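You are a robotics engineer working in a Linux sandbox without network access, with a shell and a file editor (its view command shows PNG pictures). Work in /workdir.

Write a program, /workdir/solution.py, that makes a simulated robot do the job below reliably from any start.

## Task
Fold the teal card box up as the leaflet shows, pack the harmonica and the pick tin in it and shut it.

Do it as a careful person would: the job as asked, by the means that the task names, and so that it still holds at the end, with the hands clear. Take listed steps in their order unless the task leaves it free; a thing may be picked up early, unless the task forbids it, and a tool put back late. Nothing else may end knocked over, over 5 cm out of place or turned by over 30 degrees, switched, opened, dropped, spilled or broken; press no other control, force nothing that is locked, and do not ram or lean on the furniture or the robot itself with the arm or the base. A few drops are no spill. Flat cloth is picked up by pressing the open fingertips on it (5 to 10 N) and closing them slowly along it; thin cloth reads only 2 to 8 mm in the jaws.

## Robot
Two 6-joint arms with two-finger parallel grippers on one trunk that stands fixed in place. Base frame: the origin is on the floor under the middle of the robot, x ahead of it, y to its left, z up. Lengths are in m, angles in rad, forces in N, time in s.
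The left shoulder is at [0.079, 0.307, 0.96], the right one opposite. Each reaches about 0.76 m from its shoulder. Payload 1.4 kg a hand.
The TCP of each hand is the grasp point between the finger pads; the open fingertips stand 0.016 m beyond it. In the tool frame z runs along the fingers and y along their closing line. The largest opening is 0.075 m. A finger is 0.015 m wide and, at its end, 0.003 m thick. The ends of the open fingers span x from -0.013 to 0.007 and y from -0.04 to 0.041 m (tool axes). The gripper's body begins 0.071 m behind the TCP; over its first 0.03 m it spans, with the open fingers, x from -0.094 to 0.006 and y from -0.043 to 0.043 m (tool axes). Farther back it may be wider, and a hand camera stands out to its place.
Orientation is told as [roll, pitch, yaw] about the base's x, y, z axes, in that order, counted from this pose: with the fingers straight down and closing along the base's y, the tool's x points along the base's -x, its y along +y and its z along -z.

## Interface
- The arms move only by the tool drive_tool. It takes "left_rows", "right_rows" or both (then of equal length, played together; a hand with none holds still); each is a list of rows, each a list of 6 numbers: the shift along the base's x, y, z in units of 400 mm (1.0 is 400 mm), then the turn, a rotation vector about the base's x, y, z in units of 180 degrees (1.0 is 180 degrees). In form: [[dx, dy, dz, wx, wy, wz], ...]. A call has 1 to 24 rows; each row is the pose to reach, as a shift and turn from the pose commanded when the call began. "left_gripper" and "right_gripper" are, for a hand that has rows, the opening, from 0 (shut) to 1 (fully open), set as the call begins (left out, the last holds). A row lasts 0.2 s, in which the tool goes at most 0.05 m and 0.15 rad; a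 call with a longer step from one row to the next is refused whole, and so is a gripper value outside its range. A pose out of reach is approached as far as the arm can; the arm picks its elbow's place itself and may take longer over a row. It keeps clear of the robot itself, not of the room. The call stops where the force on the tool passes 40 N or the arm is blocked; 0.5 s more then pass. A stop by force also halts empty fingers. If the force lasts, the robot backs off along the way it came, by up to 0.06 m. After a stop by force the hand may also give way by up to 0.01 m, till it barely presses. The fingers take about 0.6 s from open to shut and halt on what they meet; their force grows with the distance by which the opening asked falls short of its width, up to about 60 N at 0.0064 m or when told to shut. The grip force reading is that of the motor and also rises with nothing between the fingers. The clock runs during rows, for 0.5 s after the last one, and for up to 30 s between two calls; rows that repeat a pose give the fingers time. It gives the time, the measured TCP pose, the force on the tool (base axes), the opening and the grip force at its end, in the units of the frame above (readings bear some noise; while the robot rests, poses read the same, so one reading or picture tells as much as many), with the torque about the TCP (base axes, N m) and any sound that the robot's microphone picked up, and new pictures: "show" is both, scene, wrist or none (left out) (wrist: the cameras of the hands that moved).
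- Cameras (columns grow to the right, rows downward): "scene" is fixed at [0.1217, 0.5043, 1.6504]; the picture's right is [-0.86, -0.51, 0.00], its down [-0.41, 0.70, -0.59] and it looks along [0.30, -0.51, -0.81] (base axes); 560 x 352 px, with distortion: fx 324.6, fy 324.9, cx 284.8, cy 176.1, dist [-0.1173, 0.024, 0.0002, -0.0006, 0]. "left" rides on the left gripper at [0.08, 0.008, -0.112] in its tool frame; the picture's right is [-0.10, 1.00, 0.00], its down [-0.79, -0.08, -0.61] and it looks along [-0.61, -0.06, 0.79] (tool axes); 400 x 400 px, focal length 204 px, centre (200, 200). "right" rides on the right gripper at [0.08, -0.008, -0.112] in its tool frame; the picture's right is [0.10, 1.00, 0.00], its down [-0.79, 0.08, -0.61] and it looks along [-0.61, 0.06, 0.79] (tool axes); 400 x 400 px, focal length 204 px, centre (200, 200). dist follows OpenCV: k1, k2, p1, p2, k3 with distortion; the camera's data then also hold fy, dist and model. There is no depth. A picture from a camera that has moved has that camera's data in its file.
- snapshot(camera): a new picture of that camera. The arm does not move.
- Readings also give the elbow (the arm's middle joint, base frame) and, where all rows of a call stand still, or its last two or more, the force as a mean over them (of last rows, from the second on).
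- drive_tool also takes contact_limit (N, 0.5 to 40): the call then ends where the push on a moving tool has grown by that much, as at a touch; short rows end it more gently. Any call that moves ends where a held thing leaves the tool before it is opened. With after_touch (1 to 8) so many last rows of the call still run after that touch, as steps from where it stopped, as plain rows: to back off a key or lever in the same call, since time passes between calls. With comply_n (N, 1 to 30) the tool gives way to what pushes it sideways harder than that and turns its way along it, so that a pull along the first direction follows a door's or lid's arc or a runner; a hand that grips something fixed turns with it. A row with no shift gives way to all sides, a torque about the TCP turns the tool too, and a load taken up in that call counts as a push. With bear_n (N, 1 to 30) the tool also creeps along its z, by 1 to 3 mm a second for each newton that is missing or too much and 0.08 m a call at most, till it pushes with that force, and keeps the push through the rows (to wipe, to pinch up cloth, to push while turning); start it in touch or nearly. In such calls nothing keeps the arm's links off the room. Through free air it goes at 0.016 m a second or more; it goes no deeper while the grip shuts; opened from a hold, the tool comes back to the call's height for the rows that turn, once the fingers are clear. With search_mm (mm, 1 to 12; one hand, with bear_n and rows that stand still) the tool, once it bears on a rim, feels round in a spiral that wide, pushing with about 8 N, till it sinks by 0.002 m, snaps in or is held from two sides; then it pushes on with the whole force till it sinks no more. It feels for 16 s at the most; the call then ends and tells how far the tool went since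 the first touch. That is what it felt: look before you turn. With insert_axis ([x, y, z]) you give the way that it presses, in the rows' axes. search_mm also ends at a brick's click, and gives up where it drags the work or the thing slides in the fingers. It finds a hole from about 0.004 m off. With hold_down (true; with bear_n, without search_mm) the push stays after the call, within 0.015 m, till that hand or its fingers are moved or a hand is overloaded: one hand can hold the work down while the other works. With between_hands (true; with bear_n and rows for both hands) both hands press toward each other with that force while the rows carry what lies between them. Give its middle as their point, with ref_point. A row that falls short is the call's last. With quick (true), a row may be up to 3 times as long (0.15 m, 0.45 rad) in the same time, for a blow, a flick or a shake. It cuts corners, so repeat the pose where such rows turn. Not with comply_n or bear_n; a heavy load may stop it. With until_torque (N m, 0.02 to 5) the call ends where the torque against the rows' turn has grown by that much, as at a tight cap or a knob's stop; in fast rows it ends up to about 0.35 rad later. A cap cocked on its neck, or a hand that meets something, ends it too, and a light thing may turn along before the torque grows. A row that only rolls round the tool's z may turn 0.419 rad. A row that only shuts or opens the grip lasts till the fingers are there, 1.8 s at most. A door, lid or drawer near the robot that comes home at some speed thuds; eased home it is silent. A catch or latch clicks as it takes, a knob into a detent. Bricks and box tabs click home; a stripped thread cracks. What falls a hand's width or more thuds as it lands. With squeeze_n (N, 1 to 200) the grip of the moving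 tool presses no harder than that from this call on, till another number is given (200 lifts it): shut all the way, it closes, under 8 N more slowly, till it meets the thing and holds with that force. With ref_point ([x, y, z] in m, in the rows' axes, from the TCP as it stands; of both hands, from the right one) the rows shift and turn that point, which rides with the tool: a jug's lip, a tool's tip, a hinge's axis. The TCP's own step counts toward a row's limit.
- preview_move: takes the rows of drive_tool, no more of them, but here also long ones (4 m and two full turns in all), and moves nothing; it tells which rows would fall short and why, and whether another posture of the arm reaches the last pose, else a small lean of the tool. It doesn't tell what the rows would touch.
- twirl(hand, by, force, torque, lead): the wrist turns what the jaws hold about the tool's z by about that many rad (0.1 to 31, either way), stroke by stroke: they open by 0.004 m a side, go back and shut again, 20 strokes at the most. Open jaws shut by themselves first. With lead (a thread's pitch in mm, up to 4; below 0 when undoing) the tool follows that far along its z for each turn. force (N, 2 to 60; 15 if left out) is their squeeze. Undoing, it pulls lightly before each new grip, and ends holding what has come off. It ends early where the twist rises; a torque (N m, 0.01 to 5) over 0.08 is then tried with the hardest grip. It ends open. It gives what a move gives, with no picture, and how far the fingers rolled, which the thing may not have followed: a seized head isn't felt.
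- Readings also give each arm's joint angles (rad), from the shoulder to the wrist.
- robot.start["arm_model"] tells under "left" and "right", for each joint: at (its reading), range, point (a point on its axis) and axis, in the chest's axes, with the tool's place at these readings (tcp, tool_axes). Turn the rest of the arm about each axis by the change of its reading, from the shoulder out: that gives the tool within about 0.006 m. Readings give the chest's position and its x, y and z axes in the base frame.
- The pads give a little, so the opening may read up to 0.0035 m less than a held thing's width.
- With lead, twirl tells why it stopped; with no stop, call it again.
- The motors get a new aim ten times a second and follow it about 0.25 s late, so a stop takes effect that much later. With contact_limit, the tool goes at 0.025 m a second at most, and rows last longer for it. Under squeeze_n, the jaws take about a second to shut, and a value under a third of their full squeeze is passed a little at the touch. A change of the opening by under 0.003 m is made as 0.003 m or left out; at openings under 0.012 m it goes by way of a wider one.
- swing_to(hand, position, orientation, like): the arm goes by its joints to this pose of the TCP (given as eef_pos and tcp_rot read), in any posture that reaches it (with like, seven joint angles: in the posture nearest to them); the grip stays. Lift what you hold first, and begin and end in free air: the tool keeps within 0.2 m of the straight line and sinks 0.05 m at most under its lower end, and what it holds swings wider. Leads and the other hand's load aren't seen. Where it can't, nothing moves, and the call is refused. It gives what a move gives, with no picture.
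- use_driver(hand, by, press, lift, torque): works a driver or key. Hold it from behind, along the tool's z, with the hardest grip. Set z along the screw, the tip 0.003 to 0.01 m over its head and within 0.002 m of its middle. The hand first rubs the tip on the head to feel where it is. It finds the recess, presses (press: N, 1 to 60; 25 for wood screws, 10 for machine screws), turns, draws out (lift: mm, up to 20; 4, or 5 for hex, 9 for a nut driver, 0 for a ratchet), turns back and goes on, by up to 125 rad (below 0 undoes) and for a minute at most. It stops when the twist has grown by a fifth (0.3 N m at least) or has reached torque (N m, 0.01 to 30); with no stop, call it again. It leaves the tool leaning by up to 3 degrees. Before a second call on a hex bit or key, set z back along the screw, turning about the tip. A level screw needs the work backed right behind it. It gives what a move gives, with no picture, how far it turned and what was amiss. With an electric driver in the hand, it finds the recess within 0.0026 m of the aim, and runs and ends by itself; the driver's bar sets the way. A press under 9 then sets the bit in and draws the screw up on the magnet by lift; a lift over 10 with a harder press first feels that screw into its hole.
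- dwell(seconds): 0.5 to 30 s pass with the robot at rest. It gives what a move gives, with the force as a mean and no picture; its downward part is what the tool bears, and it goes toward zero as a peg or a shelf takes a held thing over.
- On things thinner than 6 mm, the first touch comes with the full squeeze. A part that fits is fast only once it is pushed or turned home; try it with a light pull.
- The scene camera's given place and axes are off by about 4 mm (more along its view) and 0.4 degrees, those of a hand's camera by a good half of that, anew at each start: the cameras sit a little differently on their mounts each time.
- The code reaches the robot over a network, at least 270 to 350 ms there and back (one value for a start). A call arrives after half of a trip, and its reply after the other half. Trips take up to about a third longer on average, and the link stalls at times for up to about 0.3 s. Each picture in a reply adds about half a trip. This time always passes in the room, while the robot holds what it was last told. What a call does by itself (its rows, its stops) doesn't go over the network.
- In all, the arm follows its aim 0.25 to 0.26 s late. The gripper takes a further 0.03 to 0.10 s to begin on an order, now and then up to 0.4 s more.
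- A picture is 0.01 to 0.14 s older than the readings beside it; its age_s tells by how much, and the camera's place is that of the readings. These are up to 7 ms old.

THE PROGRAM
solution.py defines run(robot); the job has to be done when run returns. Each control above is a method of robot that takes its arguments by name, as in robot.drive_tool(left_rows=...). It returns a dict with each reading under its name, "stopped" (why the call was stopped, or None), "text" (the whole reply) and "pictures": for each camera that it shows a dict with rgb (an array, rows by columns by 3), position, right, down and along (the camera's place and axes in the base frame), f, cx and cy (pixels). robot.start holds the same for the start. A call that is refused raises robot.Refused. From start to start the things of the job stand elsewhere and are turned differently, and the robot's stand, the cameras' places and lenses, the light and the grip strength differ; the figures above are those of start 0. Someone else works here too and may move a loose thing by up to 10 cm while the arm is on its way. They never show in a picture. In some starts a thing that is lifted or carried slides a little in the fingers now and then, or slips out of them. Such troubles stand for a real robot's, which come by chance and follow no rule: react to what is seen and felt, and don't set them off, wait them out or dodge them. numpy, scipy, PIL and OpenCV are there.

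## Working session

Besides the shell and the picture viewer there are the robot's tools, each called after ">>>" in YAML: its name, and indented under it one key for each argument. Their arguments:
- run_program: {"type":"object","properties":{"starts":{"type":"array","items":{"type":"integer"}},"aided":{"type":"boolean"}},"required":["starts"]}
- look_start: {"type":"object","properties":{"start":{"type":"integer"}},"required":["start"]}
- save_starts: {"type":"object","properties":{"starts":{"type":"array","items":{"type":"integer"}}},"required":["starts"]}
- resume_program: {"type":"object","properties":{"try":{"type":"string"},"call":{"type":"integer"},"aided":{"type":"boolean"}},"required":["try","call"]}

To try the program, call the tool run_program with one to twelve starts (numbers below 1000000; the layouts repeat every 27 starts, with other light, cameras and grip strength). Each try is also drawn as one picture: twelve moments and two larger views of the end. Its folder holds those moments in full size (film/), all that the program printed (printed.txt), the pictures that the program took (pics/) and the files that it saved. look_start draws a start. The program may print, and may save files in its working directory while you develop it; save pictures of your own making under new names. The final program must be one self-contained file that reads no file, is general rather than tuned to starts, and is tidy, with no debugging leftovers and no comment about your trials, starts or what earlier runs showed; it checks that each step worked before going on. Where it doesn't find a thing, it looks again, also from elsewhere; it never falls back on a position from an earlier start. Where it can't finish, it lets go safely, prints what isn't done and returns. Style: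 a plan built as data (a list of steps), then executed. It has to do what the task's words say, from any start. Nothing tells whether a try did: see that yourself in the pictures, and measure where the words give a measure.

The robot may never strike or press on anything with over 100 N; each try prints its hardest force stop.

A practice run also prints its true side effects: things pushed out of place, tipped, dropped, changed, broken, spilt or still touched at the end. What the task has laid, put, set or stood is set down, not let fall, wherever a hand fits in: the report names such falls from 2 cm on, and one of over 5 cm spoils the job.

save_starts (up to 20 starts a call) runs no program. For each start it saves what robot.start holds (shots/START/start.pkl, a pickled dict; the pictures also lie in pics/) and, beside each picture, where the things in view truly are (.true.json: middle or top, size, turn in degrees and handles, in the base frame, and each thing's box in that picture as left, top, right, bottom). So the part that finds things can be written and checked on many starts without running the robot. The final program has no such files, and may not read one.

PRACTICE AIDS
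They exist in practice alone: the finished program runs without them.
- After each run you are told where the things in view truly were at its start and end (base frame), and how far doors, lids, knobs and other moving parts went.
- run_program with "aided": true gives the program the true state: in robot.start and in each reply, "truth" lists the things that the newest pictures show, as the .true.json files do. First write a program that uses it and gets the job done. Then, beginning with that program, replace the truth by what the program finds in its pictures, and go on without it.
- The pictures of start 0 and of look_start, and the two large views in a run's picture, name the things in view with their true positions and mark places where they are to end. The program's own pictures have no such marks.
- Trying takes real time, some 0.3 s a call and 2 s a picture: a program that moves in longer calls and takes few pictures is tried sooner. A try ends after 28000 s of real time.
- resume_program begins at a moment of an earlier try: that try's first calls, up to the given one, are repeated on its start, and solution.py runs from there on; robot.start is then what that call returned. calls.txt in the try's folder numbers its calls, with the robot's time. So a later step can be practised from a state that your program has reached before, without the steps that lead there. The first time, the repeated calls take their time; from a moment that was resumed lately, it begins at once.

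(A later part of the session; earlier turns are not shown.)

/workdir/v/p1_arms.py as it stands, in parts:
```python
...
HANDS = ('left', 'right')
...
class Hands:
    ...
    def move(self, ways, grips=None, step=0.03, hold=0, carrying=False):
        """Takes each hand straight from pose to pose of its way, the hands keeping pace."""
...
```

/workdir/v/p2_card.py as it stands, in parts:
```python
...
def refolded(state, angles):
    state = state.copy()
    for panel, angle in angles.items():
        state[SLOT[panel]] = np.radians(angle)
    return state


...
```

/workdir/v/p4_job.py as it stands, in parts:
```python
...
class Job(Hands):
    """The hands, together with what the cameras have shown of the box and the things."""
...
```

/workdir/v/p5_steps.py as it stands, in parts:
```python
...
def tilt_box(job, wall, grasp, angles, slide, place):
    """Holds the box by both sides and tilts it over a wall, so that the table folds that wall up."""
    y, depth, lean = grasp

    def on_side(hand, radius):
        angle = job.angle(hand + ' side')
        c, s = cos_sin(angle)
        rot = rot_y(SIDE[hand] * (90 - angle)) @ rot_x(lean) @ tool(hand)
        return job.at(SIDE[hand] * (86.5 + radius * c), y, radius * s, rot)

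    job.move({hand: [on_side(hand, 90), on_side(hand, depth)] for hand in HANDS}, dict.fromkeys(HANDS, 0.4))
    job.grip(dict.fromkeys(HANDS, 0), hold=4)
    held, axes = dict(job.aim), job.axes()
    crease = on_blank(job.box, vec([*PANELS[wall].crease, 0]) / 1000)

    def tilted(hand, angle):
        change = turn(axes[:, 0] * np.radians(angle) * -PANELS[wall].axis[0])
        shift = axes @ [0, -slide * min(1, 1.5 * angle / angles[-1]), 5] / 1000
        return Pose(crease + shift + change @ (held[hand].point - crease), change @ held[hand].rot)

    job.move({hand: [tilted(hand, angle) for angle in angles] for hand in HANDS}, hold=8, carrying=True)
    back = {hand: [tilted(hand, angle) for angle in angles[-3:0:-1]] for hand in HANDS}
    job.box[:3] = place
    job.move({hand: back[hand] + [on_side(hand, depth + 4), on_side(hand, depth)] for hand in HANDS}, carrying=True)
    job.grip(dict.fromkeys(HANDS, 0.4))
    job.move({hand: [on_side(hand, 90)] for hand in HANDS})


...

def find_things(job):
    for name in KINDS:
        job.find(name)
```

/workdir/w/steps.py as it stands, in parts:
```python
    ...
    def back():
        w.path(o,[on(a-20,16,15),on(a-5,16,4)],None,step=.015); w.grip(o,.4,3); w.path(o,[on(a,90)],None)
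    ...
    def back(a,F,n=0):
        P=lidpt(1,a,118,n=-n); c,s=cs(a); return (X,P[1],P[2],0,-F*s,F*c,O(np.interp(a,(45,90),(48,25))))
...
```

```bash
cd /workdir; v/S 078; v/L 078_start14 'TRUE|==' 200
```

```text
## 078_start14 2 lay the blank in place; 3 fold the right wing;  wt: 52 90 78 
## 078_start2 2 lay the blank in place; 3 lock the inner wall; 2 shut the lid;  wt: 32 48 87 86 85 84 
## 078_start21 5 lay the blank in place; 2 fold the left side up; 2 fold the left wing; 2 pack the pick tin;  wt: 51 89 88 
PRINT pack the pick tin: the fingers missed the pick tin
## 078_start24 4 lay the blank in place; 2 lock the inner wall;  wt: 35 51 88 78 77 78 
## 078_start4 2 lay the blank in place;  wt: 52 89 88 87 
## 078_start9 2 lay the blank in place;  wt: 44 88 87 
##### /workdir/runs/078_start14
== [0] find the blank (real 0s)
== [34] find the harmonica (real 79s)
== [38] find the pick tin (real 95s)
== [42] clear the pick tin away (real 101s)
   TRUE (443,-25,298.0)   
== [55] lay the blank in place (real 121s)
   TRUE (426,-6,273.0)   
== [62] lay the blank in place (real 137s)
   TRUE (421,-1,272.0)   
== [69] fold the left side up (real 150s)
   TRUE (421,-5,272.0) ls=86 lfe=-12 lbe=-12  
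== [88] fold the right side up (real 191s)
   TRUE (421,0,272.0) rs=83 ls=86 lfe=-12 lbe=-12  
== [108] fold the left ears in (real 235s)
   TRUE (422,0,272.0) rs=83 ls=84 lfe=84 lbe=85  
== [126] fold the right ears in (real 298s)
   TRUE (420,-3,271.0) rs=83 ls=85 rfe=84 lfe=84 rbe=86 lbe=75  
== [144] start the front wall (real 371s)
   TRUE (408,-1,-89.0) rs=83 ls=84 rfe=83 lfe=83 rbe=86 lbe=75 fw=24  
== [153] fold the wall top over (real 408s)
   TRUE (408,-1,-89.0) rs=83 ls=86 rfe=84 lfe=84 rbe=86 lbe=75 fw=50 wt=52 iw=13  
== [165] lock the inner wall (real 442s)
   TRUE (409,-2,-91.0) rs=89 ls=89 rfe=90 lfe=90 rbe=86 lbe=75 fw=89 wt=90 iw=89  
== [188] fold the back wall up (real 501s)
   TRUE (367,3,-89.0) rs=89 ls=89 lfe=90 rbe=86 lbe=84 fw=90 wt=78 iw=101 bw=20 l=13  
== [197] fold the left wing (real 543s)
   TRUE (359,-5,-88.0) rs=89 ls=89 lfe=90 rbe=85 lbe=84 fw=90 wt=78 iw=101 bw=16 l=10 llw=93  
== [206] fold the right wing (real 572s)
   TRUE (357,-2,-88.0) rs=89 ls=89 lfe=90 rbe=85 lbe=84 fw=90 wt=78 iw=101 bw=16 l=10 rlw=38 llw=93  
== [215] fold the right wing (real 600s)
   TRUE (359,-3,-89.0) rs=89 ls=89 lfe=90 rbe=85 lbe=84 fw=90 wt=78 iw=101 bw=17 l=10 rlw=52 llw=93  
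== [224] fold the right wing (real 628s)
   TRUE (360,-4,-89.0) rs=89 ls=89 lfe=90 rbe=85 lbe=84 fw=90 wt=78 iw=101 bw=16 l=10 rlw=94 llw=93  
== [233] fold the lid flap (real 656s)
   TRUE (361,-3,-89.0) rs=89 ls=89 lfe=90 rbe=86 lbe=85 fw=90 wt=78 iw=101 l=18 lf=56 rlw=94 llw=93  
== [252] pack the harmonica (real 719s)
   TRUE (361,-3,-89.0) rs=89 ls=89 lfe=90 rbe=86 lbe=85 wt=78 iw=101 bw=25 l=18 lf=56 rlw=94 llw=93  
== [265] pack the pick tin (real 749s)
   TRUE (360,-4,-89.0) rs=89 ls=89 rfe=90 lfe=90 rbe=86 lbe=85 fw=90 wt=78 iw=101 l=18 lf=56 rlw=94 llw=93  
== [278] turn the box (real 779s)
   TRUE (385,-16,-0.0) rs=89 rfe=90 lfe=90 rbe=86 fw=90 wt=78 iw=101 bw=24 l=18 lf=56 rlw=94 llw=93  
== [289] shut the lid (real 810s)
   TRUE (385,-18,-1.0) rs=90 ls=90 lfe=90 rbe=89 lbe=89 fw=90 wt=78 iw=101 bw=88 l=94 lf=85 rlw=93 llw=92  
```

```bash
cd /workdir; awk '/== \[165\]/,/== \[233\]/' runs/078_start14/log.txt | grep -v '!!' | cut -c1-210
```

```text
== [165] lock the inner wall (real 442s)
#166 335s l -36,20,-1 aim -32,20,0 f 0,0,-18 w0.0 | r 24,-172,93 aim 21,-168,95 f 0,0,0 w0.0 | 
#167 337s r 22,-76,79 aim 21,-77,79 f 0,0,0 w54.2 | 
#168 340s r 21,-17,47 aim 21,-14,50 f 0,0,-4 w54.2 | 
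#169 344s l -131,-32,106 aim -130,-30,110 f 0,0,0 w0.0 | 
#170 346s r 22,-19,33 aim 21,-14,41 f 0,0,-7 w51.2 | 
#171 347s r 22,-22,26 aim 21,-17,32 f 0,0,-7 w45.3 | 
#172 348s r 22,-25,20 aim 21,-23,23 f 0,0,-6 w37.2 | 
#173 351s r 22,-32,14 aim 21,-29,17 f 0,0,-5 w28.5 | 
#174 352s r 21,-37,15 aim 21,-38,13 f 0,0,-4 w20.5 |  stopped in row 3 (right hand): the held thing left the tool; the commanded pose is now the measured one
#175 353s l -131,-31,107 aim -130,-30,110 f 0,0,0 w0.0 | r 21,-37,14 aim 21,-38,13 f 0,0,-4 w20.5 | 
#176 355s r 19,-42,14 aim 21,-47,11 f 0,0,-3 w8.4 | 
#177 357s r 19,-42,14 aim 21,-47,11 f 0,0,-3 w8.4 | 
#178 359s l -62,-41,53 aim -62,-43,49 f 0,0,0 w0.0 | 
#179 361s l -64,-42,48 aim -62,-43,48 f 0,0,-10 w0.0 | 
#180 363s l -66,-43,46 aim -62,-43,48 f 0,0,-22 w0.0 | 
#181 365s r 22,-46,11 aim 21,-47,11 f 0,0,-3 w12.4 |  heard: click, click
#182 367s l -77,-44,70 aim -76,-43,72 f 0,0,0 w0.0 | 
#183 368s r 22,-48,10 aim 21,-47,11 f 0,0,0 w12.4 | 
#184 370s r 22,-46,11 aim 21,-47,11 f 0,0,0 w75.0 | 
#185 372s r 22,-54,83 aim 21,-52,90 f 0,0,0 w75.0 | 
#186 375s l -91,62,182 aim -90,60,180 f 0,0,0 w0.0 | r 91,-2,178 aim 90,-0,180 f 0,0,0 w0.0 | 
   TRUE (409,-2,-91.0) rs=89 ls=89 rfe=90 lfe=90 rbe=86 lbe=75 fw=89 wt=90 iw=89  
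   err (-0.3,-2.5,-1.0) wt-4 iw+3 [2.2s] share 0.97
== [188] fold the back wall up (real 501s)
#189 382s l -86,27,22 aim -87,25,20 f 0,0,0 w30.1 | r 89,25,21 aim 87,25,20 f 0,0,0 w30.1 | 
#190 384s l -86,26,22 aim -87,25,20 f 0,0,0 w2.2 | r 87,24,21 aim 87,25,20 f 0,0,0 w2.2 | 
#191 389s l -88,39,60 aim -87,17,42 f 0,0,0 w2.2 | r 83,42,71 aim 87,17,42 f 0,0,0 w2.2 | 
#192 393s l -88,26,23 aim -87,25,20 f 0,0,0 w2.2 | r 86,27,22 aim 87,25,20 f 0,0,0 w2.2 | 
#193 395s l -88,26,24 aim -87,25,20 f 0,0,0 w30.1 | r 87,25,21 aim 87,25,20 f 0,0,0 w30.1 | 
#194 397s l -88,24,88 aim -88,25,90 f 0,0,0 w30.1 | r 89,23,88 aim 88,25,90 f 0,0,0 w30.1 | 
#195 400s l -89,60,183 aim -90,60,180 f 0,0,0 w0.0 | r 90,-2,178 aim 90,-0,180 f 0,0,0 w0.0 | 
   TRUE (367,3,-89.0) rs=89 ls=89 lfe=90 rbe=86 lbe=84 fw=90 wt=78 iw=101 bw=20 l=13  
   err (0.7,-2.3,-0.5) lbe-5 wt+9 iw-9 [0.8s] share 0.98
== [197] fold the left wing (real 543s)
#198 406s l -105,170,13 aim -106,168,5 f 0,0,0 w0.0 | 
#199 409s r -8,138,39 aim -5,136,37 f 0,0,0 w0.0 | 
#200 411s l -104,170,3 aim -100,168,8 f 2,-0,0 w0.0 | r -1,137,3 aim -5,142,1 f 0,0,-17 w0.0 | 
#201 415s l -57,167,0 aim -52,168,4 f 1,-0,-12 w0.0 | 
#202 418s l -133,148,118 aim -135,148,120 f 0,0,0 w0.0 | 
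#203 421s r -4,133,114 aim -5,136,122 f 0,0,0 w0.0 | 
#204 424s l -88,61,178 aim -89,61,180 f 0,0,0 w0.0 | r 89,-1,177 aim 90,-1,180 f 0,0,0 w0.0 | 
   TRUE (359,-5,-88.0) rs=89 ls=89 lfe=90 rbe=85 lbe=84 fw=90 wt=78 iw=101 bw=16 l=10 llw=93  
   err (0.5,-1.6,-0.3) wt+9 iw-9 [1.3s] share 0.97
== [206] fold the right wing (real 572s)
#207 430s r 107,167,8 aim 106,168,5 f 0,0,0 w0.0 | 
#208 434s l 4,142,35 aim 5,138,29 f 0,0,0 w0.0 | 
#209 436s l -4,135,-2 aim 5,142,1 f 0,0,-17 w0.0 | r 101,166,4 aim 100,168,8 f -2,0,0 w0.0 | 
#210 440s r 76,164,1 aim 52,168,4 f -1,-0,-12 w0.0 | 
#211 443s r 134,147,113 aim 135,148,120 f 0,0,0 w0.0 | 
#212 445s l 4,138,110 aim 5,138,114 f 0,0,0 w0.0 | 
#213 448s l -87,65,179 aim -88,63,180 f 0,0,0 w0.0 | r 92,-0,177 aim 90,-2,180 f 0,0,0 w0.0 | 
   TRUE (357,-2,-88.0) rs=89 ls=89 lfe=90 rbe=85 lbe=84 fw=90 wt=78 iw=101 bw=16 l=10 rlw=38 llw=93  
   err (0.3,-2.0,-0.7) wt+9 iw-9 rlw+23 [1.3s] share 0.95
== [215] fold the right wing (real 600s)
#216 455s r 108,166,6 aim 106,168,5 f 0,0,0 w0.0 | 
#217 458s l 5,139,31 aim 5,139,28 f 0,0,0 w0.0 | 
#218 460s l -4,132,-3 aim 5,142,1 f 0,0,-17 w0.0 | r 95,164,11 aim 100,168,8 f -2,0,0 w0.0 | 
#219 464s r 77,164,1 aim 52,168,4 f -1,-0,-12 w0.0 | 
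#220 467s r 134,147,116 aim 135,148,120 f 0,0,0 w0.0 | 
#221 469s l 3,138,108 aim 5,139,113 f 0,0,0 w0.0 | 
#222 473s l -88,66,178 aim -89,65,180 f 0,0,0 w0.0 | r 91,-2,177 aim 90,1,180 f 0,0,0 w0.0 | 
   TRUE (359,-3,-89.0) rs=89 ls=89 lfe=90 rbe=85 lbe=84 fw=90 wt=78 iw=101 bw=17 l=10 rlw=52 llw=93  
   err (0.4,-1.9,0.0) wt+9 iw-9 rlw+8 [1.7s] share 0.95
== [224] fold the right wing (real 628s)
#225 479s r 107,167,7 aim 106,168,5 f 0,0,0 w0.0 | 
#226 482s l 6,139,33 aim 5,138,29 f 0,0,0 w0.0 | 
#227 484s l -1,131,-3 aim 5,142,1 f 0,0,-17 w0.0 | r 93,165,10 aim 100,168,8 f -2,0,0 w0.0 | 
#228 488s r 54,166,6 aim 52,168,4 f -1,-0,-12 w0.0 | 
#229 491s r 136,147,114 aim 135,148,120 f 0,0,0 w0.0 | 
#230 494s l 3,137,112 aim 5,138,114 f 0,0,0 w0.0 | 
#231 497s l -89,64,179 aim -89,62,180 f 0,0,0 w0.0 | r 89,-1,178 aim 90,-1,180 f 0,0,0 w0.0 | 
   TRUE (360,-4,-89.0) rs=89 ls=89 lfe=90 rbe=85 lbe=84 fw=90 wt=78 iw=101 bw=16 l=10 rlw=94 llw=93  
   err (0.1,-1.5,0.1) wt+9 iw-9 [1.2s] share 0.97
== [233] fold the lid flap (real 656s)
```

```bash
cd /workdir; ls runs/078_start14; cat runs/078_start14/printed.txt | head -40; ls runs/078_start14/film
```

```text
calls.txt
film
film.png
log.txt
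pics
printed.txt
rec.pkl
solution.py
state_0.pkl
state_108.pkl
state_126.pkl
state_144.pkl
state_153.pkl
state_165.pkl
state_188.pkl
state_197.pkl
state_206.pkl
state_215.pkl
state_224.pkl
state_233.pkl
state_252.pkl
state_265.pkl
state_278.pkl
state_289.pkl
state_310.pkl
state_34.pkl
state_38.pkl
state_42.pkl
state_55.pkl
state_62.pkl
state_69.pkl
state_88.pkl
ALL DONE
00_0s.png
01_17s.png
02_57s.png
03_83s.png
04_110s.png
05_158s.png
06_200s.png
07_285s.png
08_353s.png
09_443s.png
10_615s.png
11_661s.png
```

```bash
cd /workdir; awk '/== .*fold the wall top/,0' runs/078_start2/log.txt | grep -E 'TRUE|==' | cut -c1-170; awk '/== .*fold the wall top/,/== .*back wall/' runs/078_start2/log.txt | grep -v '!!' | cut -c1-170
```

```text
== [152] fold the wall top over (real 412s)
   TRUE (413,5,-89.0) rs=79 ls=78 rfe=81 lfe=84 rbe=84 lbe=85 fw=54 wt=32  
== [164] lock the inner wall (real 449s)
   TRUE (413,5,-89.0) rs=84 ls=84 rfe=83 lfe=84 rbe=84 lbe=85 fw=54 wt=32 iw=19  
== [174] lock the inner wall (real 481s)
   TRUE (413,5,-89.0) rs=85 ls=84 rfe=83 lfe=84 rbe=84 lbe=85 fw=47 wt=48 iw=26  
== [184] lock the inner wall (real 514s)
   TRUE (419,4,-90.0) rs=89 ls=89 rfe=90 lfe=90 rbe=84 lbe=84 fw=89 wt=87 iw=92  
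== [207] fold the back wall up (real 580s)
   TRUE (372,3,-90.0) rs=89 ls=89 rfe=90 lfe=90 rbe=84 lbe=84 fw=89 wt=86 iw=93  
== [216] fold the left wing (real 619s)
   TRUE (368,3,-90.0) rs=89 ls=89 rfe=90 lfe=90 rbe=84 lbe=84 fw=89 wt=86 iw=93 llw=94  
== [225] fold the right wing (real 648s)
   TRUE (363,5,-90.0) rs=89 ls=89 rfe=90 lfe=90 rbe=84 lbe=84 fw=89 wt=86 iw=93 bw=24 rlw=94 llw=93  
== [234] fold the lid flap (real 677s)
   TRUE (365,5,-90.0) rs=89 ls=89 rfe=90 lfe=90 rbe=85 lbe=85 fw=89 wt=85 iw=94 lf=60 rlw=94 llw=93  
== [253] pack the harmonica (real 740s)
   TRUE (365,5,-90.0) rs=89 ls=89 rfe=90 rbe=85 lbe=85 fw=89 wt=85 iw=94 lf=60 rlw=94 llw=93  
== [266] pack the pick tin (real 775s)
   TRUE (365,5,-90.0) rs=89 ls=89 rfe=90 rbe=85 lbe=85 fw=89 wt=85 iw=94 lf=60 rlw=94 llw=93  
== [279] turn the box (real 812s)
   TRUE (392,-18,0.0) rs=89 rfe=90 lfe=90 rbe=85 fw=89 wt=84 iw=95 bw=38 lf=60 rlw=94 llw=93  
== [290] shut the lid (real 844s)
   TRUE (393,-23,0.0) rs=89 rfe=90 lfe=90 rbe=86 fw=89 wt=84 iw=95 bw=51 l=42 lf=71 rlw=93 llw=93  
== [314] shut the lid (real 920s)
   TRUE (393,-26,0.0) rs=89 ls=89 rfe=90 lfe=90 rbe=89 fw=89 wt=84 iw=95 bw=87 l=94 lf=86 rlw=93 llw=92  
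== [152] fold the wall top over (real 412s)
#153 312s l -36,21,-1 aim -32,20,0 f 0,0,-18 w0.0 | r 23,-169,95 aim 21,-168,95 f 0,0,0 w0.0 | 
#154 316s r 20,-74,89 aim 21,-72,89 f 0,1,0 w0.0 | 
#155 317s r 18,-76,90 aim 21,-75,88 f 0,0,0 w53.6 | 
#156 319s r 23,-88,82 aim 21,-84,86 f 0,0,0 w53.6 | 
#157 323s r 24,-25,61 aim 21,-14,50 f 0,0,-3 w53.3 | 
#158 326s r 24,-27,58 aim 21,-14,50 f -0,0,-13 w53.6 | 
#159 328s r 21,-68,83 aim 21,-67,86 f 0,0,0 w53.6 | 
#160 330s r 21,-93,118 aim 21,-92,120 f 0,0,0 w53.6 | 
#161 332s l -33,20,77 aim -32,20,80 f 0,0,0 w0.0 | 
#162 334s l -88,59,177 aim -90,60,180 f 0,0,0 w0.0 | r 90,-0,181 aim 90,0,180 f 0,0,0 w0.0 | 
   TRUE (413,5,-89.0) rs=79 ls=78 rfe=81 lfe=84 rbe=84 lbe=85 fw=54 wt=32  
   err (-3.7,-3.7,-1.2) lfe+3 rbe+3 lbe+4 iw-3 [3.9s] share 0.98
== [164] lock the inner wall (real 449s)
#165 343s l -36,20,-1 aim -32,20,0 f 0,0,-18 w0.0 | r 22,-168,95 aim 21,-168,95 f 0,0,0 w0.0 | 
#166 344s r 21,-93,83 aim 21,-92,81 f 0,0,0 w53.6 | 
#167 349s r 22,-25,60 aim 21,-14,50 f -0,0,-4 w53.6 | 
#168 351s r 23,-27,53 aim 21,-14,50 f -0,0,-13 w53.6 | 
#169 354s r 20,-66,85 aim 21,-67,86 f 0,0,0 w53.6 | 
#170 355s r 21,-92,118 aim 21,-92,120 f 0,0,0 w53.6 | 
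#171 357s l -32,20,77 aim -32,20,80 f 0,0,0 w0.0 | 
#172 360s l -88,59,176 aim -90,60,180 f 0,0,0 w0.0 | r 90,-0,181 aim 90,0,180 f 0,0,0 w0.0 | 
   TRUE (413,5,-89.0) rs=84 ls=84 rfe=83 lfe=84 rbe=84 lbe=85 fw=54 wt=32 iw=19  
   err (-3.8,-3.0,-1.2) lbe+5 wt+10 iw-10 [3.8s] share 0.96
== [174] lock the inner wall (real 481s)
#175 368s l -36,20,-1 aim -32,20,0 f 0,0,-18 w0.0 | r 23,-169,95 aim 21,-168,95 f 0,0,0 w0.0 | 
#176 370s r 22,-81,81 aim 21,-80,81 f 0,0,0 w53.6 | 
#177 374s r 22,-27,56 aim 21,-14,50 f 0,0,-4 w53.3 | 
#178 376s r 32,-37,23 aim 21,-14,50 f 0,0,-13 w53.6 | 
#179 378s r 19,-66,85 aim 21,-67,86 f 0,0,0 w53.6 | 
#180 380s r 22,-92,117 aim 21,-92,120 f 0,0,0 w53.6 | 
#181 382s l -34,20,77 aim -32,20,80 f 0,0,0 w0.0 | 
#182 384s l -89,58,177 aim -90,60,180 f 0,0,0 w0.0 | r 90,0,180 aim 90,0,180 f 0,0,0 w0.0 | 
   TRUE (413,5,-89.0) rs=85 ls=84 rfe=83 lfe=84 rbe=84 lbe=85 fw=47 wt=48 iw=26  
   err (-4.2,-3.9,-1.2) rbe+3 lbe+4 wt+6 iw-13 [3.7s] share 0.92
== [184] lock the inner wall (real 514s)
#185 392s l -36,20,-1 aim -32,20,0 f 0,0,-18 w0.0 | r 23,-170,94 aim 21,-168,95 f 0,0,0 w0.0 | 
#186 394s r 24,-77,77 aim 21,-74,77 f 0,0,0 w54.4 | 
#187 398s r 23,-22,46 aim 21,-14,50 f 0,0,-4 w54.4 | 
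#188 402s l -130,-31,108 aim -130,-30,110 f 0,0,0 w0.0 | 
#189 403s r 28,-27,28 aim 21,-14,41 f 0,0,-7 w51.4 | 
#190 405s r 30,-30,18 aim 21,-17,32 f 0,0,-7 w45.1 | 
#191 406s r 29,-33,14 aim 21,-23,23 f 0,0,-6 w37.4 | 
#192 408s r 29,-38,11 aim 21,-29,17 f 0,0,-5 w28.5 | 
#193 410s r 26,-40,14 aim 21,-38,13 f 0,0,-4 w19.6 |  stopped in row 3 (right hand): the held thing left the tool; the commanded pose is now the measured one
#194 411s l -130,-31,108 aim -130,-30,110 f 0,0,0 w0.0 | r 26,-41,12 aim 21,-38,13 f 0,0,-4 w19.6 | 
#195 413s r 25,-46,12 aim 21,-47,11 f 0,0,-3 w8.5 | 
#196 415s r 25,-46,12 aim 21,-47,11 f 0,0,-3 w8.5 | 
#197 417s l -63,-46,52 aim -62,-47,49 f 0,0,0 w0.0 | 
#198 419s l -64,-47,48 aim -62,-47,48 f 0,0,-10 w0.0 | 
#199 421s l -65,-48,46 aim -62,-47,48 f 0,0,-22 w0.0 | 
#200 423s r 24,-45,13 aim 21,-47,11 f 0,0,-3 w12.6 |  heard: click, click
#201 425s l -75,-50,69 aim -76,-47,72 f 0,0,0 w0.0 | 
#202 426s r 21,-47,9 aim 21,-47,11 f 0,0,0 w12.6 | 
#203 428s r 21,-47,9 aim 21,-47,11 f 0,0,0 w74.7 | 
#204 430s r 24,-54,84 aim 21,-52,90 f 0,0,0 w74.7 | 
#205 433s l -90,60,181 aim -90,60,180 f 0,0,0 w0.0 | r 89,-1,179 aim 90,0,180 f 0,0,0 w0.0 | 
   TRUE (419,4,-90.0) rs=89 ls=89 rfe=90 lfe=90 rbe=84 lbe=84 fw=89 wt=87 iw=92  
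   err (-6.9,-4.5,-1.2) lbe+4 [2.2s] share 0.94
== [207] fold the back wall up (real 580s)
```

```bash
cd /workdir; for r in 078_start2 078_start24 078_start4 078_start9 078_start21; do echo $r; awk '/== .*fold the left side/,/== .*lock the inner/' runs/$r/log.txt | grep -E 'TRUE|==|err' | sed 's/(real.*//' | cut -c1-110 | tr '\n' ' ' | sed 's/== /\n/g' | sed 's/  */ /g;s/\[[0-9.]*s\] share 0.[0-9]*//'; echo; done
```

```text
078_start2

[69] fold the left side up TRUE (426,2,266.0) ls=83 lfe=-3 lbe=-2 err (-4.3,-4.4,-0.4)  
[88] fold the right side up TRUE (428,9,268.0) rs=85 ls=83 rfe=-9 lfe=-3 rbe=-9 lbe=-2 err (-4.9,-2.3,-1.0)  
[107] fold the left ears in TRUE (427,11,268.0) rs=85 ls=80 rfe=-9 lfe=83 rbe=-9 lbe=85 err (-3.8,-3.4,-0.9)  
[125] fold the right ears in TRUE (427,10,268.0) rs=80 ls=80 rfe=81 lfe=83 rbe=84 lbe=85 err (-3.7,-3.6,-0.8) rbe+4 lbe+4  
[143] start the front wall TRUE (413,5,-89.0) rs=79 ls=79 rfe=80 lfe=83 rbe=84 lbe=85 fw=24 err (-3.9,-3.0,-1.1) rfe+3 lfe+4 lbe+4  
[152] fold the wall top over TRUE (413,5,-89.0) rs=79 ls=78 rfe=81 lfe=84 rbe=84 lbe=85 fw=54 wt=32 err (-3.7,-3.7,-1.2) lfe+3 rbe+3 lbe+4 iw-3  
[164] lock the inner wall 
078_start24

[70] fold the left side up TRUE (416,-7,272.0) ls=85 lfe=-10 lbe=-10 err (5.4,3.2,0.7)  
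[89] fold the right side up TRUE (416,-3,273.0) rs=84 ls=85 rfe=-8 lfe=-10 rbe=-8 lbe=-10 err (5.5,3.8,0.3)  
[109] fold the left ears in TRUE (415,-3,273.0) rs=84 ls=82 rfe=-8 lfe=84 rbe=-8 lbe=85 err (6.4,4.0,0.6)  
[127] fold the right ears in TRUE (415,-4,273.0) rs=79 ls=84 rfe=84 lfe=84 rbe=82 lbe=76 err (6.1,3.5,0.3) lbe+4  
[145] start the front wall TRUE (404,-5,-91.0) rs=78 ls=84 rfe=83 lfe=83 rbe=82 lbe=76 fw=24 err (5.0,3.0,1.2) lfe+4 lbe+3  
[154] fold the wall top over TRUE (404,-5,-91.0) rs=84 ls=84 rfe=84 lfe=84 rbe=82 lbe=76 fw=52 wt=35 iw=6 err (5.4,3.5,1.1) lfe+3 rbe+3 lbe+4 wt+3 iw-3  
[166] lock the inner wall 
078_start4

[69] fold the left side up TRUE (420,-17,267.0) ls=84 lfe=-7 lbe=-7 err (-3.5,-2.5,-0.0) [0.8s] share 1.00 
[88] fold the right side up TRUE (421,-11,268.0) rs=85 ls=84 rfe=-11 lfe=-7 rbe=-11 lbe=-7 err (-3.6,-1.1,-0.3) [1.2s] share 1.00 
[107] fold the left ears in TRUE (419,-10,269.0) rs=85 ls=84 rfe=-11 lfe=84 rbe=-11 lbe=85 err (-2.5,-1.5,-0.3) lfe+3  
[125] fold the right ears in TRUE (418,-11,268.0) rs=85 ls=84 rfe=83 lfe=84 rbe=84 lbe=85 err (-2.3,-1.8,0.1) rbe+3 lbe+3  
[143] start the front wall TRUE (413,2,-90.0) rs=85 ls=84 rfe=82 lfe=83 rbe=84 lbe=85 fw=24 err (-2.5,-1.2,-0.2) rfe+4 lfe+4 rbe+3  
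[152] fold the wall top over TRUE (413,2,-90.0) rs=86 ls=85 rfe=84 lfe=84 rbe=84 lbe=85 fw=51 wt=52 iw=15 err (-2.9,-1.0,-0.2) lbe+3 wt-9 iw+4  
[164] lock the inner wall 
078_start9

[69] fold the left side up TRUE (429,-7,267.0) ls=82 err (-6.1,-4.2,-0.3) [0.9s] share 1.00 
[89] fold the right side up TRUE (429,-5,267.0) rs=85 ls=82 rfe=-9 rbe=-9 err (-6.4,-2.2,0.3) [1.3s] share 1.00 
[108] fold the left ears in TRUE (425,-3,270.0) rs=85 ls=83 rfe=-9 lfe=84 rbe=-9 lbe=81 err (-4.9,-2.7,-0.3) lbe+3  
[126] fold the right ears in TRUE (425,-3,270.0) rs=84 ls=83 rfe=84 lfe=84 rbe=85 lbe=81 err (-5.4,-3.8,-0.3) lbe+3  
[144] start the front wall TRUE (417,4,-90.0) rs=84 ls=82 rfe=83 lfe=83 rbe=85 lbe=81 fw=24 err (-5.1,-3.8,-0.5) rfe+4 lfe+5  
[153] fold the wall top over TRUE (417,4,-90.0) rs=86 ls=83 rfe=84 lfe=84 rbe=85 lbe=81 fw=51 wt=44 iw=6 err (-5.1,-3.7,-0.5) lfe+4 lbe+3  
[165] lock the inner wall 
078_start21

[90] fold the left side up TRUE (419,-8,266.0) ls=82 err (-5.7,-3.5,-1.1) [1.0s] share 1.00 
[110] fold the left side up TRUE (419,-8,266.0) ls=94 lfe=-40 lbe=-40 err (-5.6,-3.5,-1.2) rfe+3 [1.0s] share 1.00 
[124] fold the right side up TRUE (420,-6,266.0) rs=84 ls=94 rfe=-7 lfe=-40 rbe=-7 lbe=-39 err (-6.1,-1.7,-0.7) [1.2s] share 1.00 
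[143] fold the left ears in TRUE (419,-6,266.0) rs=84 ls=89 rfe=-7 lfe=83 rbe=-7 lbe=84 err (-5.4,-3.2,-0.6)  
[161] fold the right ears in TRUE (418,-8,265.0) rs=83 ls=88 rfe=82 lfe=83 rbe=86 lbe=81 err (-5.5,-2.4,-0.8) rbe+3 lbe+4  
[179] start the front wall TRUE (418,2,-89.0) rs=83 ls=87 rfe=82 lfe=83 rbe=86 lbe=81 fw=24 err (-5.4,-2.5,-1.2) lfe+4 lbe+3  
[188] fold the wall top over TRUE (418,2,-89.0) rs=85 ls=90 rfe=82 lfe=87 rbe=86 lbe=81 fw=48 wt=51 iw=28 err (-5.7,-2.5,-1.2) lbe+3 wt+4 iw-5  
[200] lock the inner wall 
```

```bash
cd /workdir; python3 - <<'E'
import re
p='v/p5_steps.py'; s=open(p).read()
s=s.replace('''    job.box[:3] = place
    job.move({hand: back[hand] + [on_side''','''    job.box = refolded(np.r_[place, job.box[3:]], {hand + ' side': 89 for hand in HANDS})
    job.move({hand: back[hand] + [on_side''')
s=s[:s.index('\n\ndef find_things')]
open(p,'w').write(s.rstrip('\n')+'\n')
E
cat > v/exp.py <<'E'
_go=Job.go
def go(self,hand,*way,**k):
    if len(way)==7 and 'wing' in STEP[0]:
        for p in way: _go(self,hand,p,**{**k,'hold':0})
    else: _go(self,hand,*way,**k)
Job.go=go
E
v/mk "resume='auto',spy=['wing'],stop='flap',tries=1"
```

```text
(no output)
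```

>>> resume_program:
  try: "078_start14"
  call: 206
  aided: true

```text
start 14: the program ran to its end; ended at 461 s after 30 calls; force stops 0; side effects: none; picture: runs/079_start14/film.png
truly, at the start (base frame, m): teal card box middle [0.443, -0.025, 0.751], turned -62.0 degrees; harmonica middle [0.379, 0.299, 0.76], turned 38.0 degrees; teal card box inside top [0.444, -0.024, 0.753], turned -62.0 degrees; pick tin middle [0.388, -0.229, 0.759], turned -90.0 degrees; teal card box inner wall middle [0.325, -0.088, 0.751], turned to -0.0 degrees (shut 90.0, open 0.0); teal card box wall top middle [0.348, -0.075, 0.751], turned to -0.0 degrees (shut 90.0, open 0.0); teal card box left front ear middle [0.318, 0.034, 0.751], turned to -0.0 degrees (shut 90.0, open 0.0); teal card box left side middle [0.391, 0.072, 0.751], turned to -0.0 degrees (shut 90.0, open 0.0); teal card box front wall middle [0.372, -0.063, 0.751], turned to -0.0 degrees (shut 90.0, open 0.0); teal card box right front ear middle [0.421, -0.161, 0.751], turned to -0.0 degrees (shut 90.0, open 0.0); teal card box left back ear middle [0.462, 0.109, 0.751], turned to 0.0 degrees (shut 90.0, open 0.0); teal card box right side middle [0.494, -0.123, 0.751], turned to -0.0 degrees (shut 90.0, open 0.0); teal card box left lid wing middle [0.536, 0.136, 0.751], turned to 0.0 degrees (shut 90.0, open 0.0); teal card box back wall middle [0.514, 0.012, 0.751], turned to -0.0 degrees (shut 90.0, open 0.0); teal card box right back ear middle [0.565, -0.085, 0.751], turned to 0.0 degrees (shut 90.0, open 0.0); teal card box lid middle [0.58, 0.047, 0.751], turned to -0.0 degrees (shut 90.0, open 0.0)
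truly, at the end (base frame, m): teal card box middle [0.358, -0.002, 0.751], turned -89.0 degrees; harmonica middle [0.379, 0.299, 0.76], turned 38.0 degrees; teal card box inside top [0.359, -0.002, 0.753], turned -89.0 degrees; pick tin middle [0.398, -0.281, 0.759], turned -102.0 degrees; teal card box left lid wing middle [0.498, 0.082, 0.804], turned to 93.0 degrees (shut 90.0, open 0.0); teal card box right side middle [0.36, -0.089, 0.775], turned to 88.9 degrees (shut 90.0, open 0.0); teal card box left back ear middle [0.412, 0.06, 0.776], turned to 84.0 degrees (shut 90.0, open 0.0); teal card box left side middle [0.356, 0.085, 0.775], turned to 88.6 degrees (shut 90.0, open 0.0); teal card box right back ear middle [0.414, -0.062, 0.775], turned to 85.4 degrees (shut 90.0, open 0.0); teal card box wall top middle [0.304, -0.004, 0.799], turned to 78.0 degrees (shut 90.0, open 0.0); teal card box lid middle [0.506, 0.001, 0.788], turned to 10.2 degrees (shut 90.0, open 0.0); teal card box inner wall middle [0.308, -0.004, 0.777], turned to 101.0 degrees (shut 90.0, open 0.0); teal card box front wall middle [0.301, -0.004, 0.775], turned to 89.5 degrees (shut 90.0, open 0.0); teal card box right lid wing middle [0.502, -0.079, 0.804], turned to 95.5 degrees (shut 90.0, open 0.0); teal card box back wall middle [0.437, -0.001, 0.758], turned to 16.2 degrees (shut 90.0, open 0.0); teal card box lid flap middle [0.569, 0.003, 0.819], turned to 0.2 degrees (shut 90.0, open 0.0)
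truly, parts that move: teal card box inner wall turns from 90 (shut) to 0 (open) degrees: -0 at the start, -0 to 107.1 on the way, 101 at the end; teal card box wall top turns from 90 (shut) to 0 (open) degrees: -0 at the start, -0 to 97.8 on the way, 78 at the end; teal card box left front ear turns from 90 (shut) to 0 (open) degrees: -0 at the start, -27.1 to 149 on the way, 89.6 at the end; teal card box left side turns from 90 (shut) to 0 (open) degrees: -0 at the start, -0 to 145.9 on the way, 88.6 at the end; teal card box front wall turns from 90 (shut) to 0 (open) degrees: -0 at the start, -0 to 92.3 on the way, 89.5 at the end; teal card box right front ear turns from 90 (shut) to 0 (open) degrees: -0 at the start, -13.8 to 148.7 on the way, 89.6 at the end; teal card box left back ear turns from 90 (shut) to 0 (open) degrees: 0 at the start, -27 to 149.4 on the way, 84 at the end; teal card box right side turns from 90 (shut) to 0 (open) degrees: -0 at the start, -0.1 to 141.1 on the way, 88.9 at the end
```

```bash
cd /workdir; v/L 079 . 170; awk '/== .*fold the left wing/,/== .*right wing/' runs/078_start21/log.txt | grep -v '!!' | cut -c1-150
```

```text
##### /workdir/runs/079_start14
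resume /workdir/runs/078_start14/state_206.pkl
== [206] fold the right wing (real 0s)
#207 429s r 106,167,9 aim 106,168,5 f 0,0,0 w0.0 | 
      spy (359,-5,-88.0) wt=78 
#209 433s l 4,141,35 aim 5,138,29 f 0,0,0 w0.0 | 
      spy (359,-5,-88.0) wt=78 iw=101 
#211 436s l -1,134,-3 aim 5,142,1 f 0,0,-17 w0.0 | r 102,167,5 aim 100,168,8 f -2,0,0 w0.0 | 
      spy (364,-2,-88.0) wt=78 iw=101 rlw=24 26
#214 438s r 102,167,15 aim 108,168,17 f -2,0,3 w0.0 | 
      spy (364,-2,-88.0) wt=78 iw=101 rlw=33 26
#216 440s r 91,166,26 aim 97,168,28 f -3,0,2 w0.0 | 
      spy (364,-2,-88.0) wt=78 iw=101 rlw=56 26
#218 442s r 82,166,29 aim 82,168,32 f -4,0,0 w0.0 | 
      spy (364,-2,-88.0) wt=78 iw=101 rlw=74 26
#220 443s r 69,166,30 aim 69,168,29 f -4,0,-2 w0.0 | 
      spy (364,-2,-88.0) wt=78 iw=101 rlw=104 26
#222 445s r 63,165,20 aim 61,168,23 f -4,0,-4 w0.0 | 
      spy (364,-2,-88.0) wt=78 iw=101 rlw=124 26
#224 447s r 56,165,10 aim 55,168,15 f -3,-0,-6 w0.0 | 
      spy (364,-2,-88.0) wt=78 iw=101 rlw=165 26
#226 448s r 57,165,6 aim 52,168,4 f -1,-0,-12 w0.0 | 
      spy (364,-2,-88.0) wt=78 iw=101 rlw=172 26
#228 452s r 137,147,116 aim 135,148,120 f 0,0,0 w0.0 | 
      spy (364,-2,-88.0) wt=78 iw=101 rlw=96 26
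#230 455s l 4,138,107 aim 5,138,114 f 0,0,0 w0.0 | 
      spy (358,-2,-89.0) wt=78 iw=101 rlw=96 
#232 459s l -87,63,178 aim -88,63,180 f 0,0,0 w0.0 | r 90,-2,178 aim 90,-2,180 f 0,0,0 w0.0 | 
      spy (358,-2,-89.0) wt=78 iw=101 rlw=96 
   TRUE (358,-2,-89.0) rs=89 ls=89 rfe=90 lfe=90 rbe=85 lbe=84 fw=90 wt=78 iw=101 l=10 rlw=96 llw=93  
   err (0.0,-2.2,0.1) wt+9 iw-9 [2.0s] share 0.98
real 61s
== [232] fold the left wing (real 629s)
#233 486s l -107,171,11 aim -106,168,5 f 0,0,0 w0.0 | 
#234 489s r -6,133,44 aim -5,134,41 f 0,0,0 w0.0 | 
#235 492s l -102,169,7 aim -100,168,8 f 2,-0,0 w0.0 | r 2,127,-6 aim -5,142,1 f 0,0,-17 w0.0 | 
#236 496s l -80,168,3 aim -52,168,4 f 1,0,-12 w0.0 | 
#237 498s l -136,148,115 aim -135,148,120 f 0,0,0 w0.0 | 
#238 501s r -2,134,119 aim -5,134,126 f 0,0,0 w0.0 | 
#239 504s l -91,60,178 aim -90,60,180 f 0,0,0 w0.0 | r 90,3,180 aim 90,0,180 f 0,0,0 w0.0 | 
   TRUE (369,-6,-90.0) rs=89 ls=90 rfe=90 lfe=90 rbe=85 lbe=84 fw=89 wt=89 iw=90 bw=23 llw=39  
   err (-8.7,-1.2,-0.5) llw+23 [1.6s] share 0.90
== [241] fold the left wing (real 657s)
#242 511s l -107,170,12 aim -106,168,5 f 0,0,0 w0.0 | 
#243 514s r -5,136,44 aim -5,135,40 f 0,0,0 w0.0 | 
#244 516s l -97,169,12 aim -100,168,8 f 2,-0,0 w0.0 | r 4,127,-5 aim -5,142,1 f 0,0,-17 w0.0 | 
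#245 520s l -60,167,8 aim -52,168,4 f 1,-0,-12 w0.0 | 
#246 523s l -135,151,115 aim -135,148,120 f 0,0,0 w0.0 | 
#247 526s r -4,135,121 aim -5,135,125 f 0,0,0 w0.0 | 
#248 529s l -89,60,178 aim -91,59,180 f 0,0,0 w0.0 | r 89,3,178 aim 90,1,180 f 0,0,0 w0.0 | 
   TRUE (370,-5,-90.0) rs=89 ls=90 rfe=90 lfe=90 rbe=85 lbe=84 fw=89 wt=89 iw=90 bw=23 llw=94  
   err (-9.4,-1.0,-0.7) [1.6s] share 0.95
== [250] fold the right wing (real 685s)
```

```bash
cd /workdir; awk '/== .*turn the box/,0' runs/078_start2/log.txt | grep -v '!!' | cut -c1-150
```

```text
== [279] turn the box (real 812s)
#280 614s r 342,-35,177 aim 343,-34,180 f 0,0,0 w0.0 | 
#281 617s l -19,-52,29 aim -20,-53,26 f 0,0,0 w34.0 | 
#282 619s l -19,-52,29 aim -20,-53,26 f 0,0,0 w8.9 | 
#283 623s l 78,10,30 aim 76,8,26 f 0,0,0 w8.9 | 
#284 624s l -19,-56,30 aim -20,-53,26 f 0,0,0 w8.9 | 
#285 626s l -19,-55,29 aim -20,-53,26 f 0,0,0 w33.7 | 
#286 627s l -21,-53,92 aim -20,-53,95 f 0,0,0 w33.7 | 
#287 629s l -21,-52,146 aim -20,-53,150 f 0,0,0 w33.7 | 
#288 632s l 60,89,182 aim 60,90,180 f 0,0,0 w0.0 | r -3,-93,179 aim 0,-90,180 f 0,0,0 w0.0 | 
   TRUE (392,-18,0.0) rs=89 rfe=90 lfe=90 rbe=85 fw=89 wt=84 iw=95 bw=38 lf=60 rlw=94 llw=93  
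   err (-4.5,-0.6,-0.3) [1.0s] share 0.84
== [290] shut the lid (real 844s)
#291 637s l 50,163,178 aim 50,164,180 f 0,0,0 w75.1 | r 85,-40,121 aim 87,-40,120 f 0,0,0 w0.0 | 
#292 640s r 85,-18,44 aim 86,-14,48 f 1,0,-14 w0.0 | 
#293 642s l 52,159,67 aim 50,159,63 f 0,0,0 w75.1 | 
#294 644s l 49,56,120 aim 50,56,119 f -0,-1,-0 w75.1 | 
#295 647s l 48,4,96 aim 50,4,96 f 0,-2,-2 w75.1 | 
#296 650s r 47,-51,117 aim 50,-50,122 f 0,0,0 w0.0 | 
#297 652s l 48,2,92 aim 50,2,94 f 0,-2,-2 w75.1 | r 48,-48,99 aim 50,-46,101 f -0,1,-2 w0.0 | 
#298 654s l 47,-3,91 aim 50,-0,91 f -0,-4,-2 w74.7 | r 48,-43,87 aim 50,-43,88 f -0,3,-2 w0.0 | 
#299 655s l 49,-6,94 aim 50,-0,91 f 0,-4,-1 w75.1 | 
#300 656s l 48,-10,92 aim 50,-3,87 f -0,-6,-1 w74.7 | r 48,-33,78 aim 50,-36,77 f -0,5,-1 w0.0 | 
#301 658s r 48,-34,77 aim 50,-36,77 f -0,4,-1 w0.0 | 
#302 659s r 49,-34,76 aim 50,-36,77 f -0,3,-1 w0.0 | 
#303 660s r 48,-36,75 aim 50,-36,77 f -0,2,-0 w0.0 | 
#304 662s l 48,-17,88 aim 50,-8,79 f -0,-6,-1 w74.7 | r 50,-40,67 aim 50,-39,66 f -0,2,-0 w0.0 | 
#305 663s l 48,-23,82 aim 50,-11,71 f -0,-6,-1 w75.1 | r 49,-41,55 aim 50,-42,54 f -0,2,-0 w0.0 | 
#306 664s l 49,-21,72 aim 50,-14,60 f 0,-1,-4 w75.1 | r 47,-76,60 aim 50,-75,66 f 0,0,0 w0.0 | 
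#307 666s l 49,-19,72 aim 50,-15,50 f -0,-0,-3 w75.1 | r 83,-38,73 aim 84,-36,72 f 0,0,0 w0.0 | 
#308 669s l 50,-19,72 aim 50,-15,50 f 0,0,0 w75.1 | r 82,-40,44 aim 84,-36,48 f 0,0,-13 w0.0 | 
#309 671s r 81,-89,73 aim 84,-90,80 f 0,0,0 w0.0 | 
#310 674s l 51,68,117 aim 50,68,119 f 0,0,0 w75.1 | 
#311 676s l 49,94,166 aim 50,94,170 f 0,0,0 w75.1 | r 82,-90,163 aim 84,-90,170 f 0,0,0 w0.0 | 
#312 680s l 60,91,179 aim 59,90,180 f 0,0,0 w0.0 | r -0,-91,177 aim 1,-90,180 f 0,0,0 w0.0 | 
   TRUE (393,-23,0.0) rs=89 rfe=90 lfe=90 rbe=86 fw=89 wt=84 iw=95 bw=51 l=42 lf=71 rlw=93 llw=93  
   err (-4.7,-1.7,-0.5) rlw+6 [3.3s] share 0.89
== [314] shut the lid (real 920s)
#315 688s l 50,103,178 aim 50,104,180 f 0,0,0 w75.1 | r 85,-39,120 aim 86,-40,120 f 0,0,0 w0.0 | 
#316 690s r 85,-15,44 aim 86,-14,48 f 1,-0,-14 w0.0 | 
#317 692s l 52,97,113 aim 50,96,110 f 0,0,0 w75.1 | 
#318 694s l 48,11,103 aim 50,11,102 f -0,-1,-1 w75.1 | 
#319 696s l 47,4,95 aim 50,4,96 f 0,-2,-2 w75.1 | 
#320 699s r 47,-51,117 aim 50,-50,122 f 0,0,0 w0.0 | 
#321 701s l 48,2,93 aim 50,2,94 f 0,-2,-2 w75.1 | r 46,-47,95 aim 50,-46,101 f 0,1,-2 w0.0 | 
#322 702s l 47,-3,91 aim 50,-0,91 f 0,-4,-2 w75.1 | r 46,-42,83 aim 50,-43,88 f -0,3,-2 w0.0 | 
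#323 704s r 47,-43,84 aim 50,-43,88 f 0,2,-1 w0.0 | 
#324 705s r 47,-43,84 aim 50,-43,88 f 0,1,-1 w0.0 | 
#325 706s r 47,-45,84 aim 50,-43,88 f 0,-0,0 w0.0 | 
#326 708s l 48,-7,89 aim 50,-3,87 f 0,-6,-2 w75.1 | r 48,-33,79 aim 50,-36,77 f 0,5,-1 w0.0 | 
#327 710s r 47,-33,76 aim 50,-36,77 f 0,4,-1 w0.0 | 
#328 711s r 48,-34,75 aim 50,-36,77 f 0,3,-1 w0.0 | 
#329 712s r 49,-36,75 aim 50,-36,77 f 0,2,-0 w0.0 | 
#330 714s l 47,-15,84 aim 50,-8,79 f 0,-6,-2 w75.1 | r 50,-40,68 aim 50,-39,66 f -0,2,-0 w0.0 | 
#331 715s l 47,-20,78 aim 50,-11,71 f 0,-6,-2 w75.1 | r 50,-42,55 aim 50,-42,54 f -0,2,-0 w0.0 | 
#332 716s l 49,-16,59 aim 50,-14,60 f 0,-1,-4 w75.1 | r 47,-74,59 aim 50,-75,66 f 0,0,0 w0.0 | 
#333 718s l 49,-17,50 aim 50,-15,50 f 0,-0,-3 w75.1 | r 82,-37,72 aim 84,-36,72 f 0,0,0 w0.0 | 
#334 721s l 49,-17,52 aim 50,-15,50 f 0,0,0 w75.1 | r 82,-39,44 aim 84,-36,48 f 0,0,-13 w0.0 | 
#335 723s r 82,-89,74 aim 84,-90,80 f 0,0,0 w0.0 | 
#336 726s l 51,67,116 aim 50,68,119 f 0,0,0 w75.1 | 
#337 728s l 50,94,166 aim 50,94,170 f 0,0,0 w75.1 | r 82,-90,164 aim 84,-90,170 f 0,0,0 w0.0 | 
#338 732s l 60,91,178 aim 59,91,180 f 0,0,0 w0.0 | r -1,-90,176 aim 1,-90,180 f 0,0,0 w0.0 | 
   TRUE (393,-26,0.0) rs=89 ls=89 rfe=90 lfe=90 rbe=89 fw=89 wt=84 iw=95 bw=87 l=94 lf=86 rlw=93 llw=92  
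   err (-5.6,-3.1,-0.6) rlw+6 [1.7s] share 0.94
ALL DONE
PRINT ALL DONE
real 993s
```

```bash
cd /workdir; for d in runs/07[5-8]*; do grep -q 'shut the lid' $d/log.txt && { echo $(basename $d); awk '/== .*shut the lid/,0' $d/log.txt | grep -E 'aim 50,-(3,87|8,79|11,71|14,60)' | sed -E 's/#[0-9]+ [0-9]+s //;s/aim [-0-9,]+ //g;s/ w[0-9.]+//g' | tr '\n' '/' ; echo; }; done
```

```text
077_start0
l 48,-7,91 f 0,-6,-1 | r 50,-34,80 f 0,5,-1 | /l 48,-16,88 f 0,-6,-1 | r 49,-35,69 f 0,3,-0 | /l 48,-21,82 f 0,-6,-1 | r 49,-37,59 f 0,3,-0 | /l 49,-15,57 f 0,-1,-4 | r 48,-74,62 f 0,0,0 | /
077_start13
l 46,-6,88 f 0,-6,-1 | r 48,-36,78 f 0,5,-1 | /l 46,-10,82 f 0,-6,-1 | r 47,-36,68 f 0,5,-0 | /l 46,-16,76 f 0,-6,-1 | r 47,-37,58 f -0,5,-0 | /l 46,-14,57 f 0,-1,-4 | r 46,-75,60 f 0,0,0 | /
077_start18
l 48,-10,93 f 0,-6,-1 | r 49,-34,79 f 0,5,-1 | /l 48,-10,93 f 0,-6,-1 | /l 48,-10,93 f 0,-6,-1 | /l 48,-16,88 f 0,-6,-1 | r 49,-34,70 f 0,5,-0 | /l 49,-23,82 f 0,-6,-1 | r 50,-37,60 f 0,5,-0 | /l 49,-17,57 f 0,-1,-4 | r 48,-75,60 f 0,0,0 | /
078_start14
l 46,-7,89 f 0,-6,-2 | r 49,-35,81 f 0,5,-1 | /l 47,-12,83 f 0,-6,-2 | r 48,-35,70 f 0,5,-0 | /l 47,-16,77 f 0,-6,-2 | r 48,-36,59 f 0,5,-0 | /l 48,-14,59 f 0,-1,-4 | r 48,-75,60 f 0,0,0 | /
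078_start2
l 48,-10,92 f -0,-6,-1 | r 48,-33,78 f -0,5,-1 | /l 48,-17,88 f -0,-6,-1 | r 50,-40,67 f -0,2,-0 | /l 48,-23,82 f -0,-6,-1 | r 49,-41,55 f -0,2,-0 | /l 49,-21,72 f 0,-1,-4 | r 47,-76,60 f 0,0,0 | /l 48,-7,89 f 0,-6,-2 | r 48,-33,79 f 0,5,-1 | /l 47,-15,84 f 0,-6,-2 | r 50,-40,68 f -0,2,-0 | /l 47,-20,78 f 0,-6,-2 | r 50,-42,55 f -0,2,-0 | /l 49,-16,59 f 0,-1,-4 | r 47,-74,59 f 0,0,0 | /
078_start21
l 49,-6,89 f 0,-6,-1 | r 51,-39,80 f 0,5,-1 | /l 49,-10,83 f 0,-6,-1 | r 51,-37,70 f -0,6,-1 | /l 49,-14,78 f 0,-6,-1 | r 51,-39,60 f 0,6,-0 | /l 50,-15,54 f 0,-1,-4 | r 50,-77,63 f 0,0,0 | /
078_start24
l 48,-9,92 f 0,-6,-0 | r 51,-33,83 f -0,5,-1 | /l 49,-10,93 f 0,-6,-1 | r 50,-34,81 f -0,4,-1 | /l 49,-10,92 f 0,-6,-1 | /l 49,-17,88 f 0,-6,-1 | r 50,-35,72 f 0,4,-0 | /l 49,-24,82 f 0,-6,-1 | r 50,-36,62 f 0,4,-0 | /l 49,-18,60 f -0,-1,-4 | r 47,-74,62 f 0,0,0 | /
078_start4
l 48,-9,92 f 0,-6,0 | r 49,-35,79 f -0,5,-1 | /l 48,-9,92 f -0,-6,-0 | /l 47,-10,93 f -0,-6,-0 | /l 48,-18,90 f -0,-6,-0 | r 50,-34,72 f 0,5,-0 | /l 49,-25,85 f -0,-6,-0 | r 50,-34,62 f 0,5,-0 | /l 49,-18,58 f 0,-1,-4 | r 48,-75,62 f 0,0,0 | /
078_start9
l 46,-9,90 f 0,-6,-2 | r 50,-38,78 f -0,5,-1 | /l 46,-13,85 f 0,-6,-2 | r 50,-36,71 f -0,5,-0 | /l 46,-17,79 f 0,-6,-2 | r 49,-36,59 f 0,6,-0 | /l 48,-14,56 f -0,-1,-4 | r 49,-75,61 f 0,0,0 | /
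```

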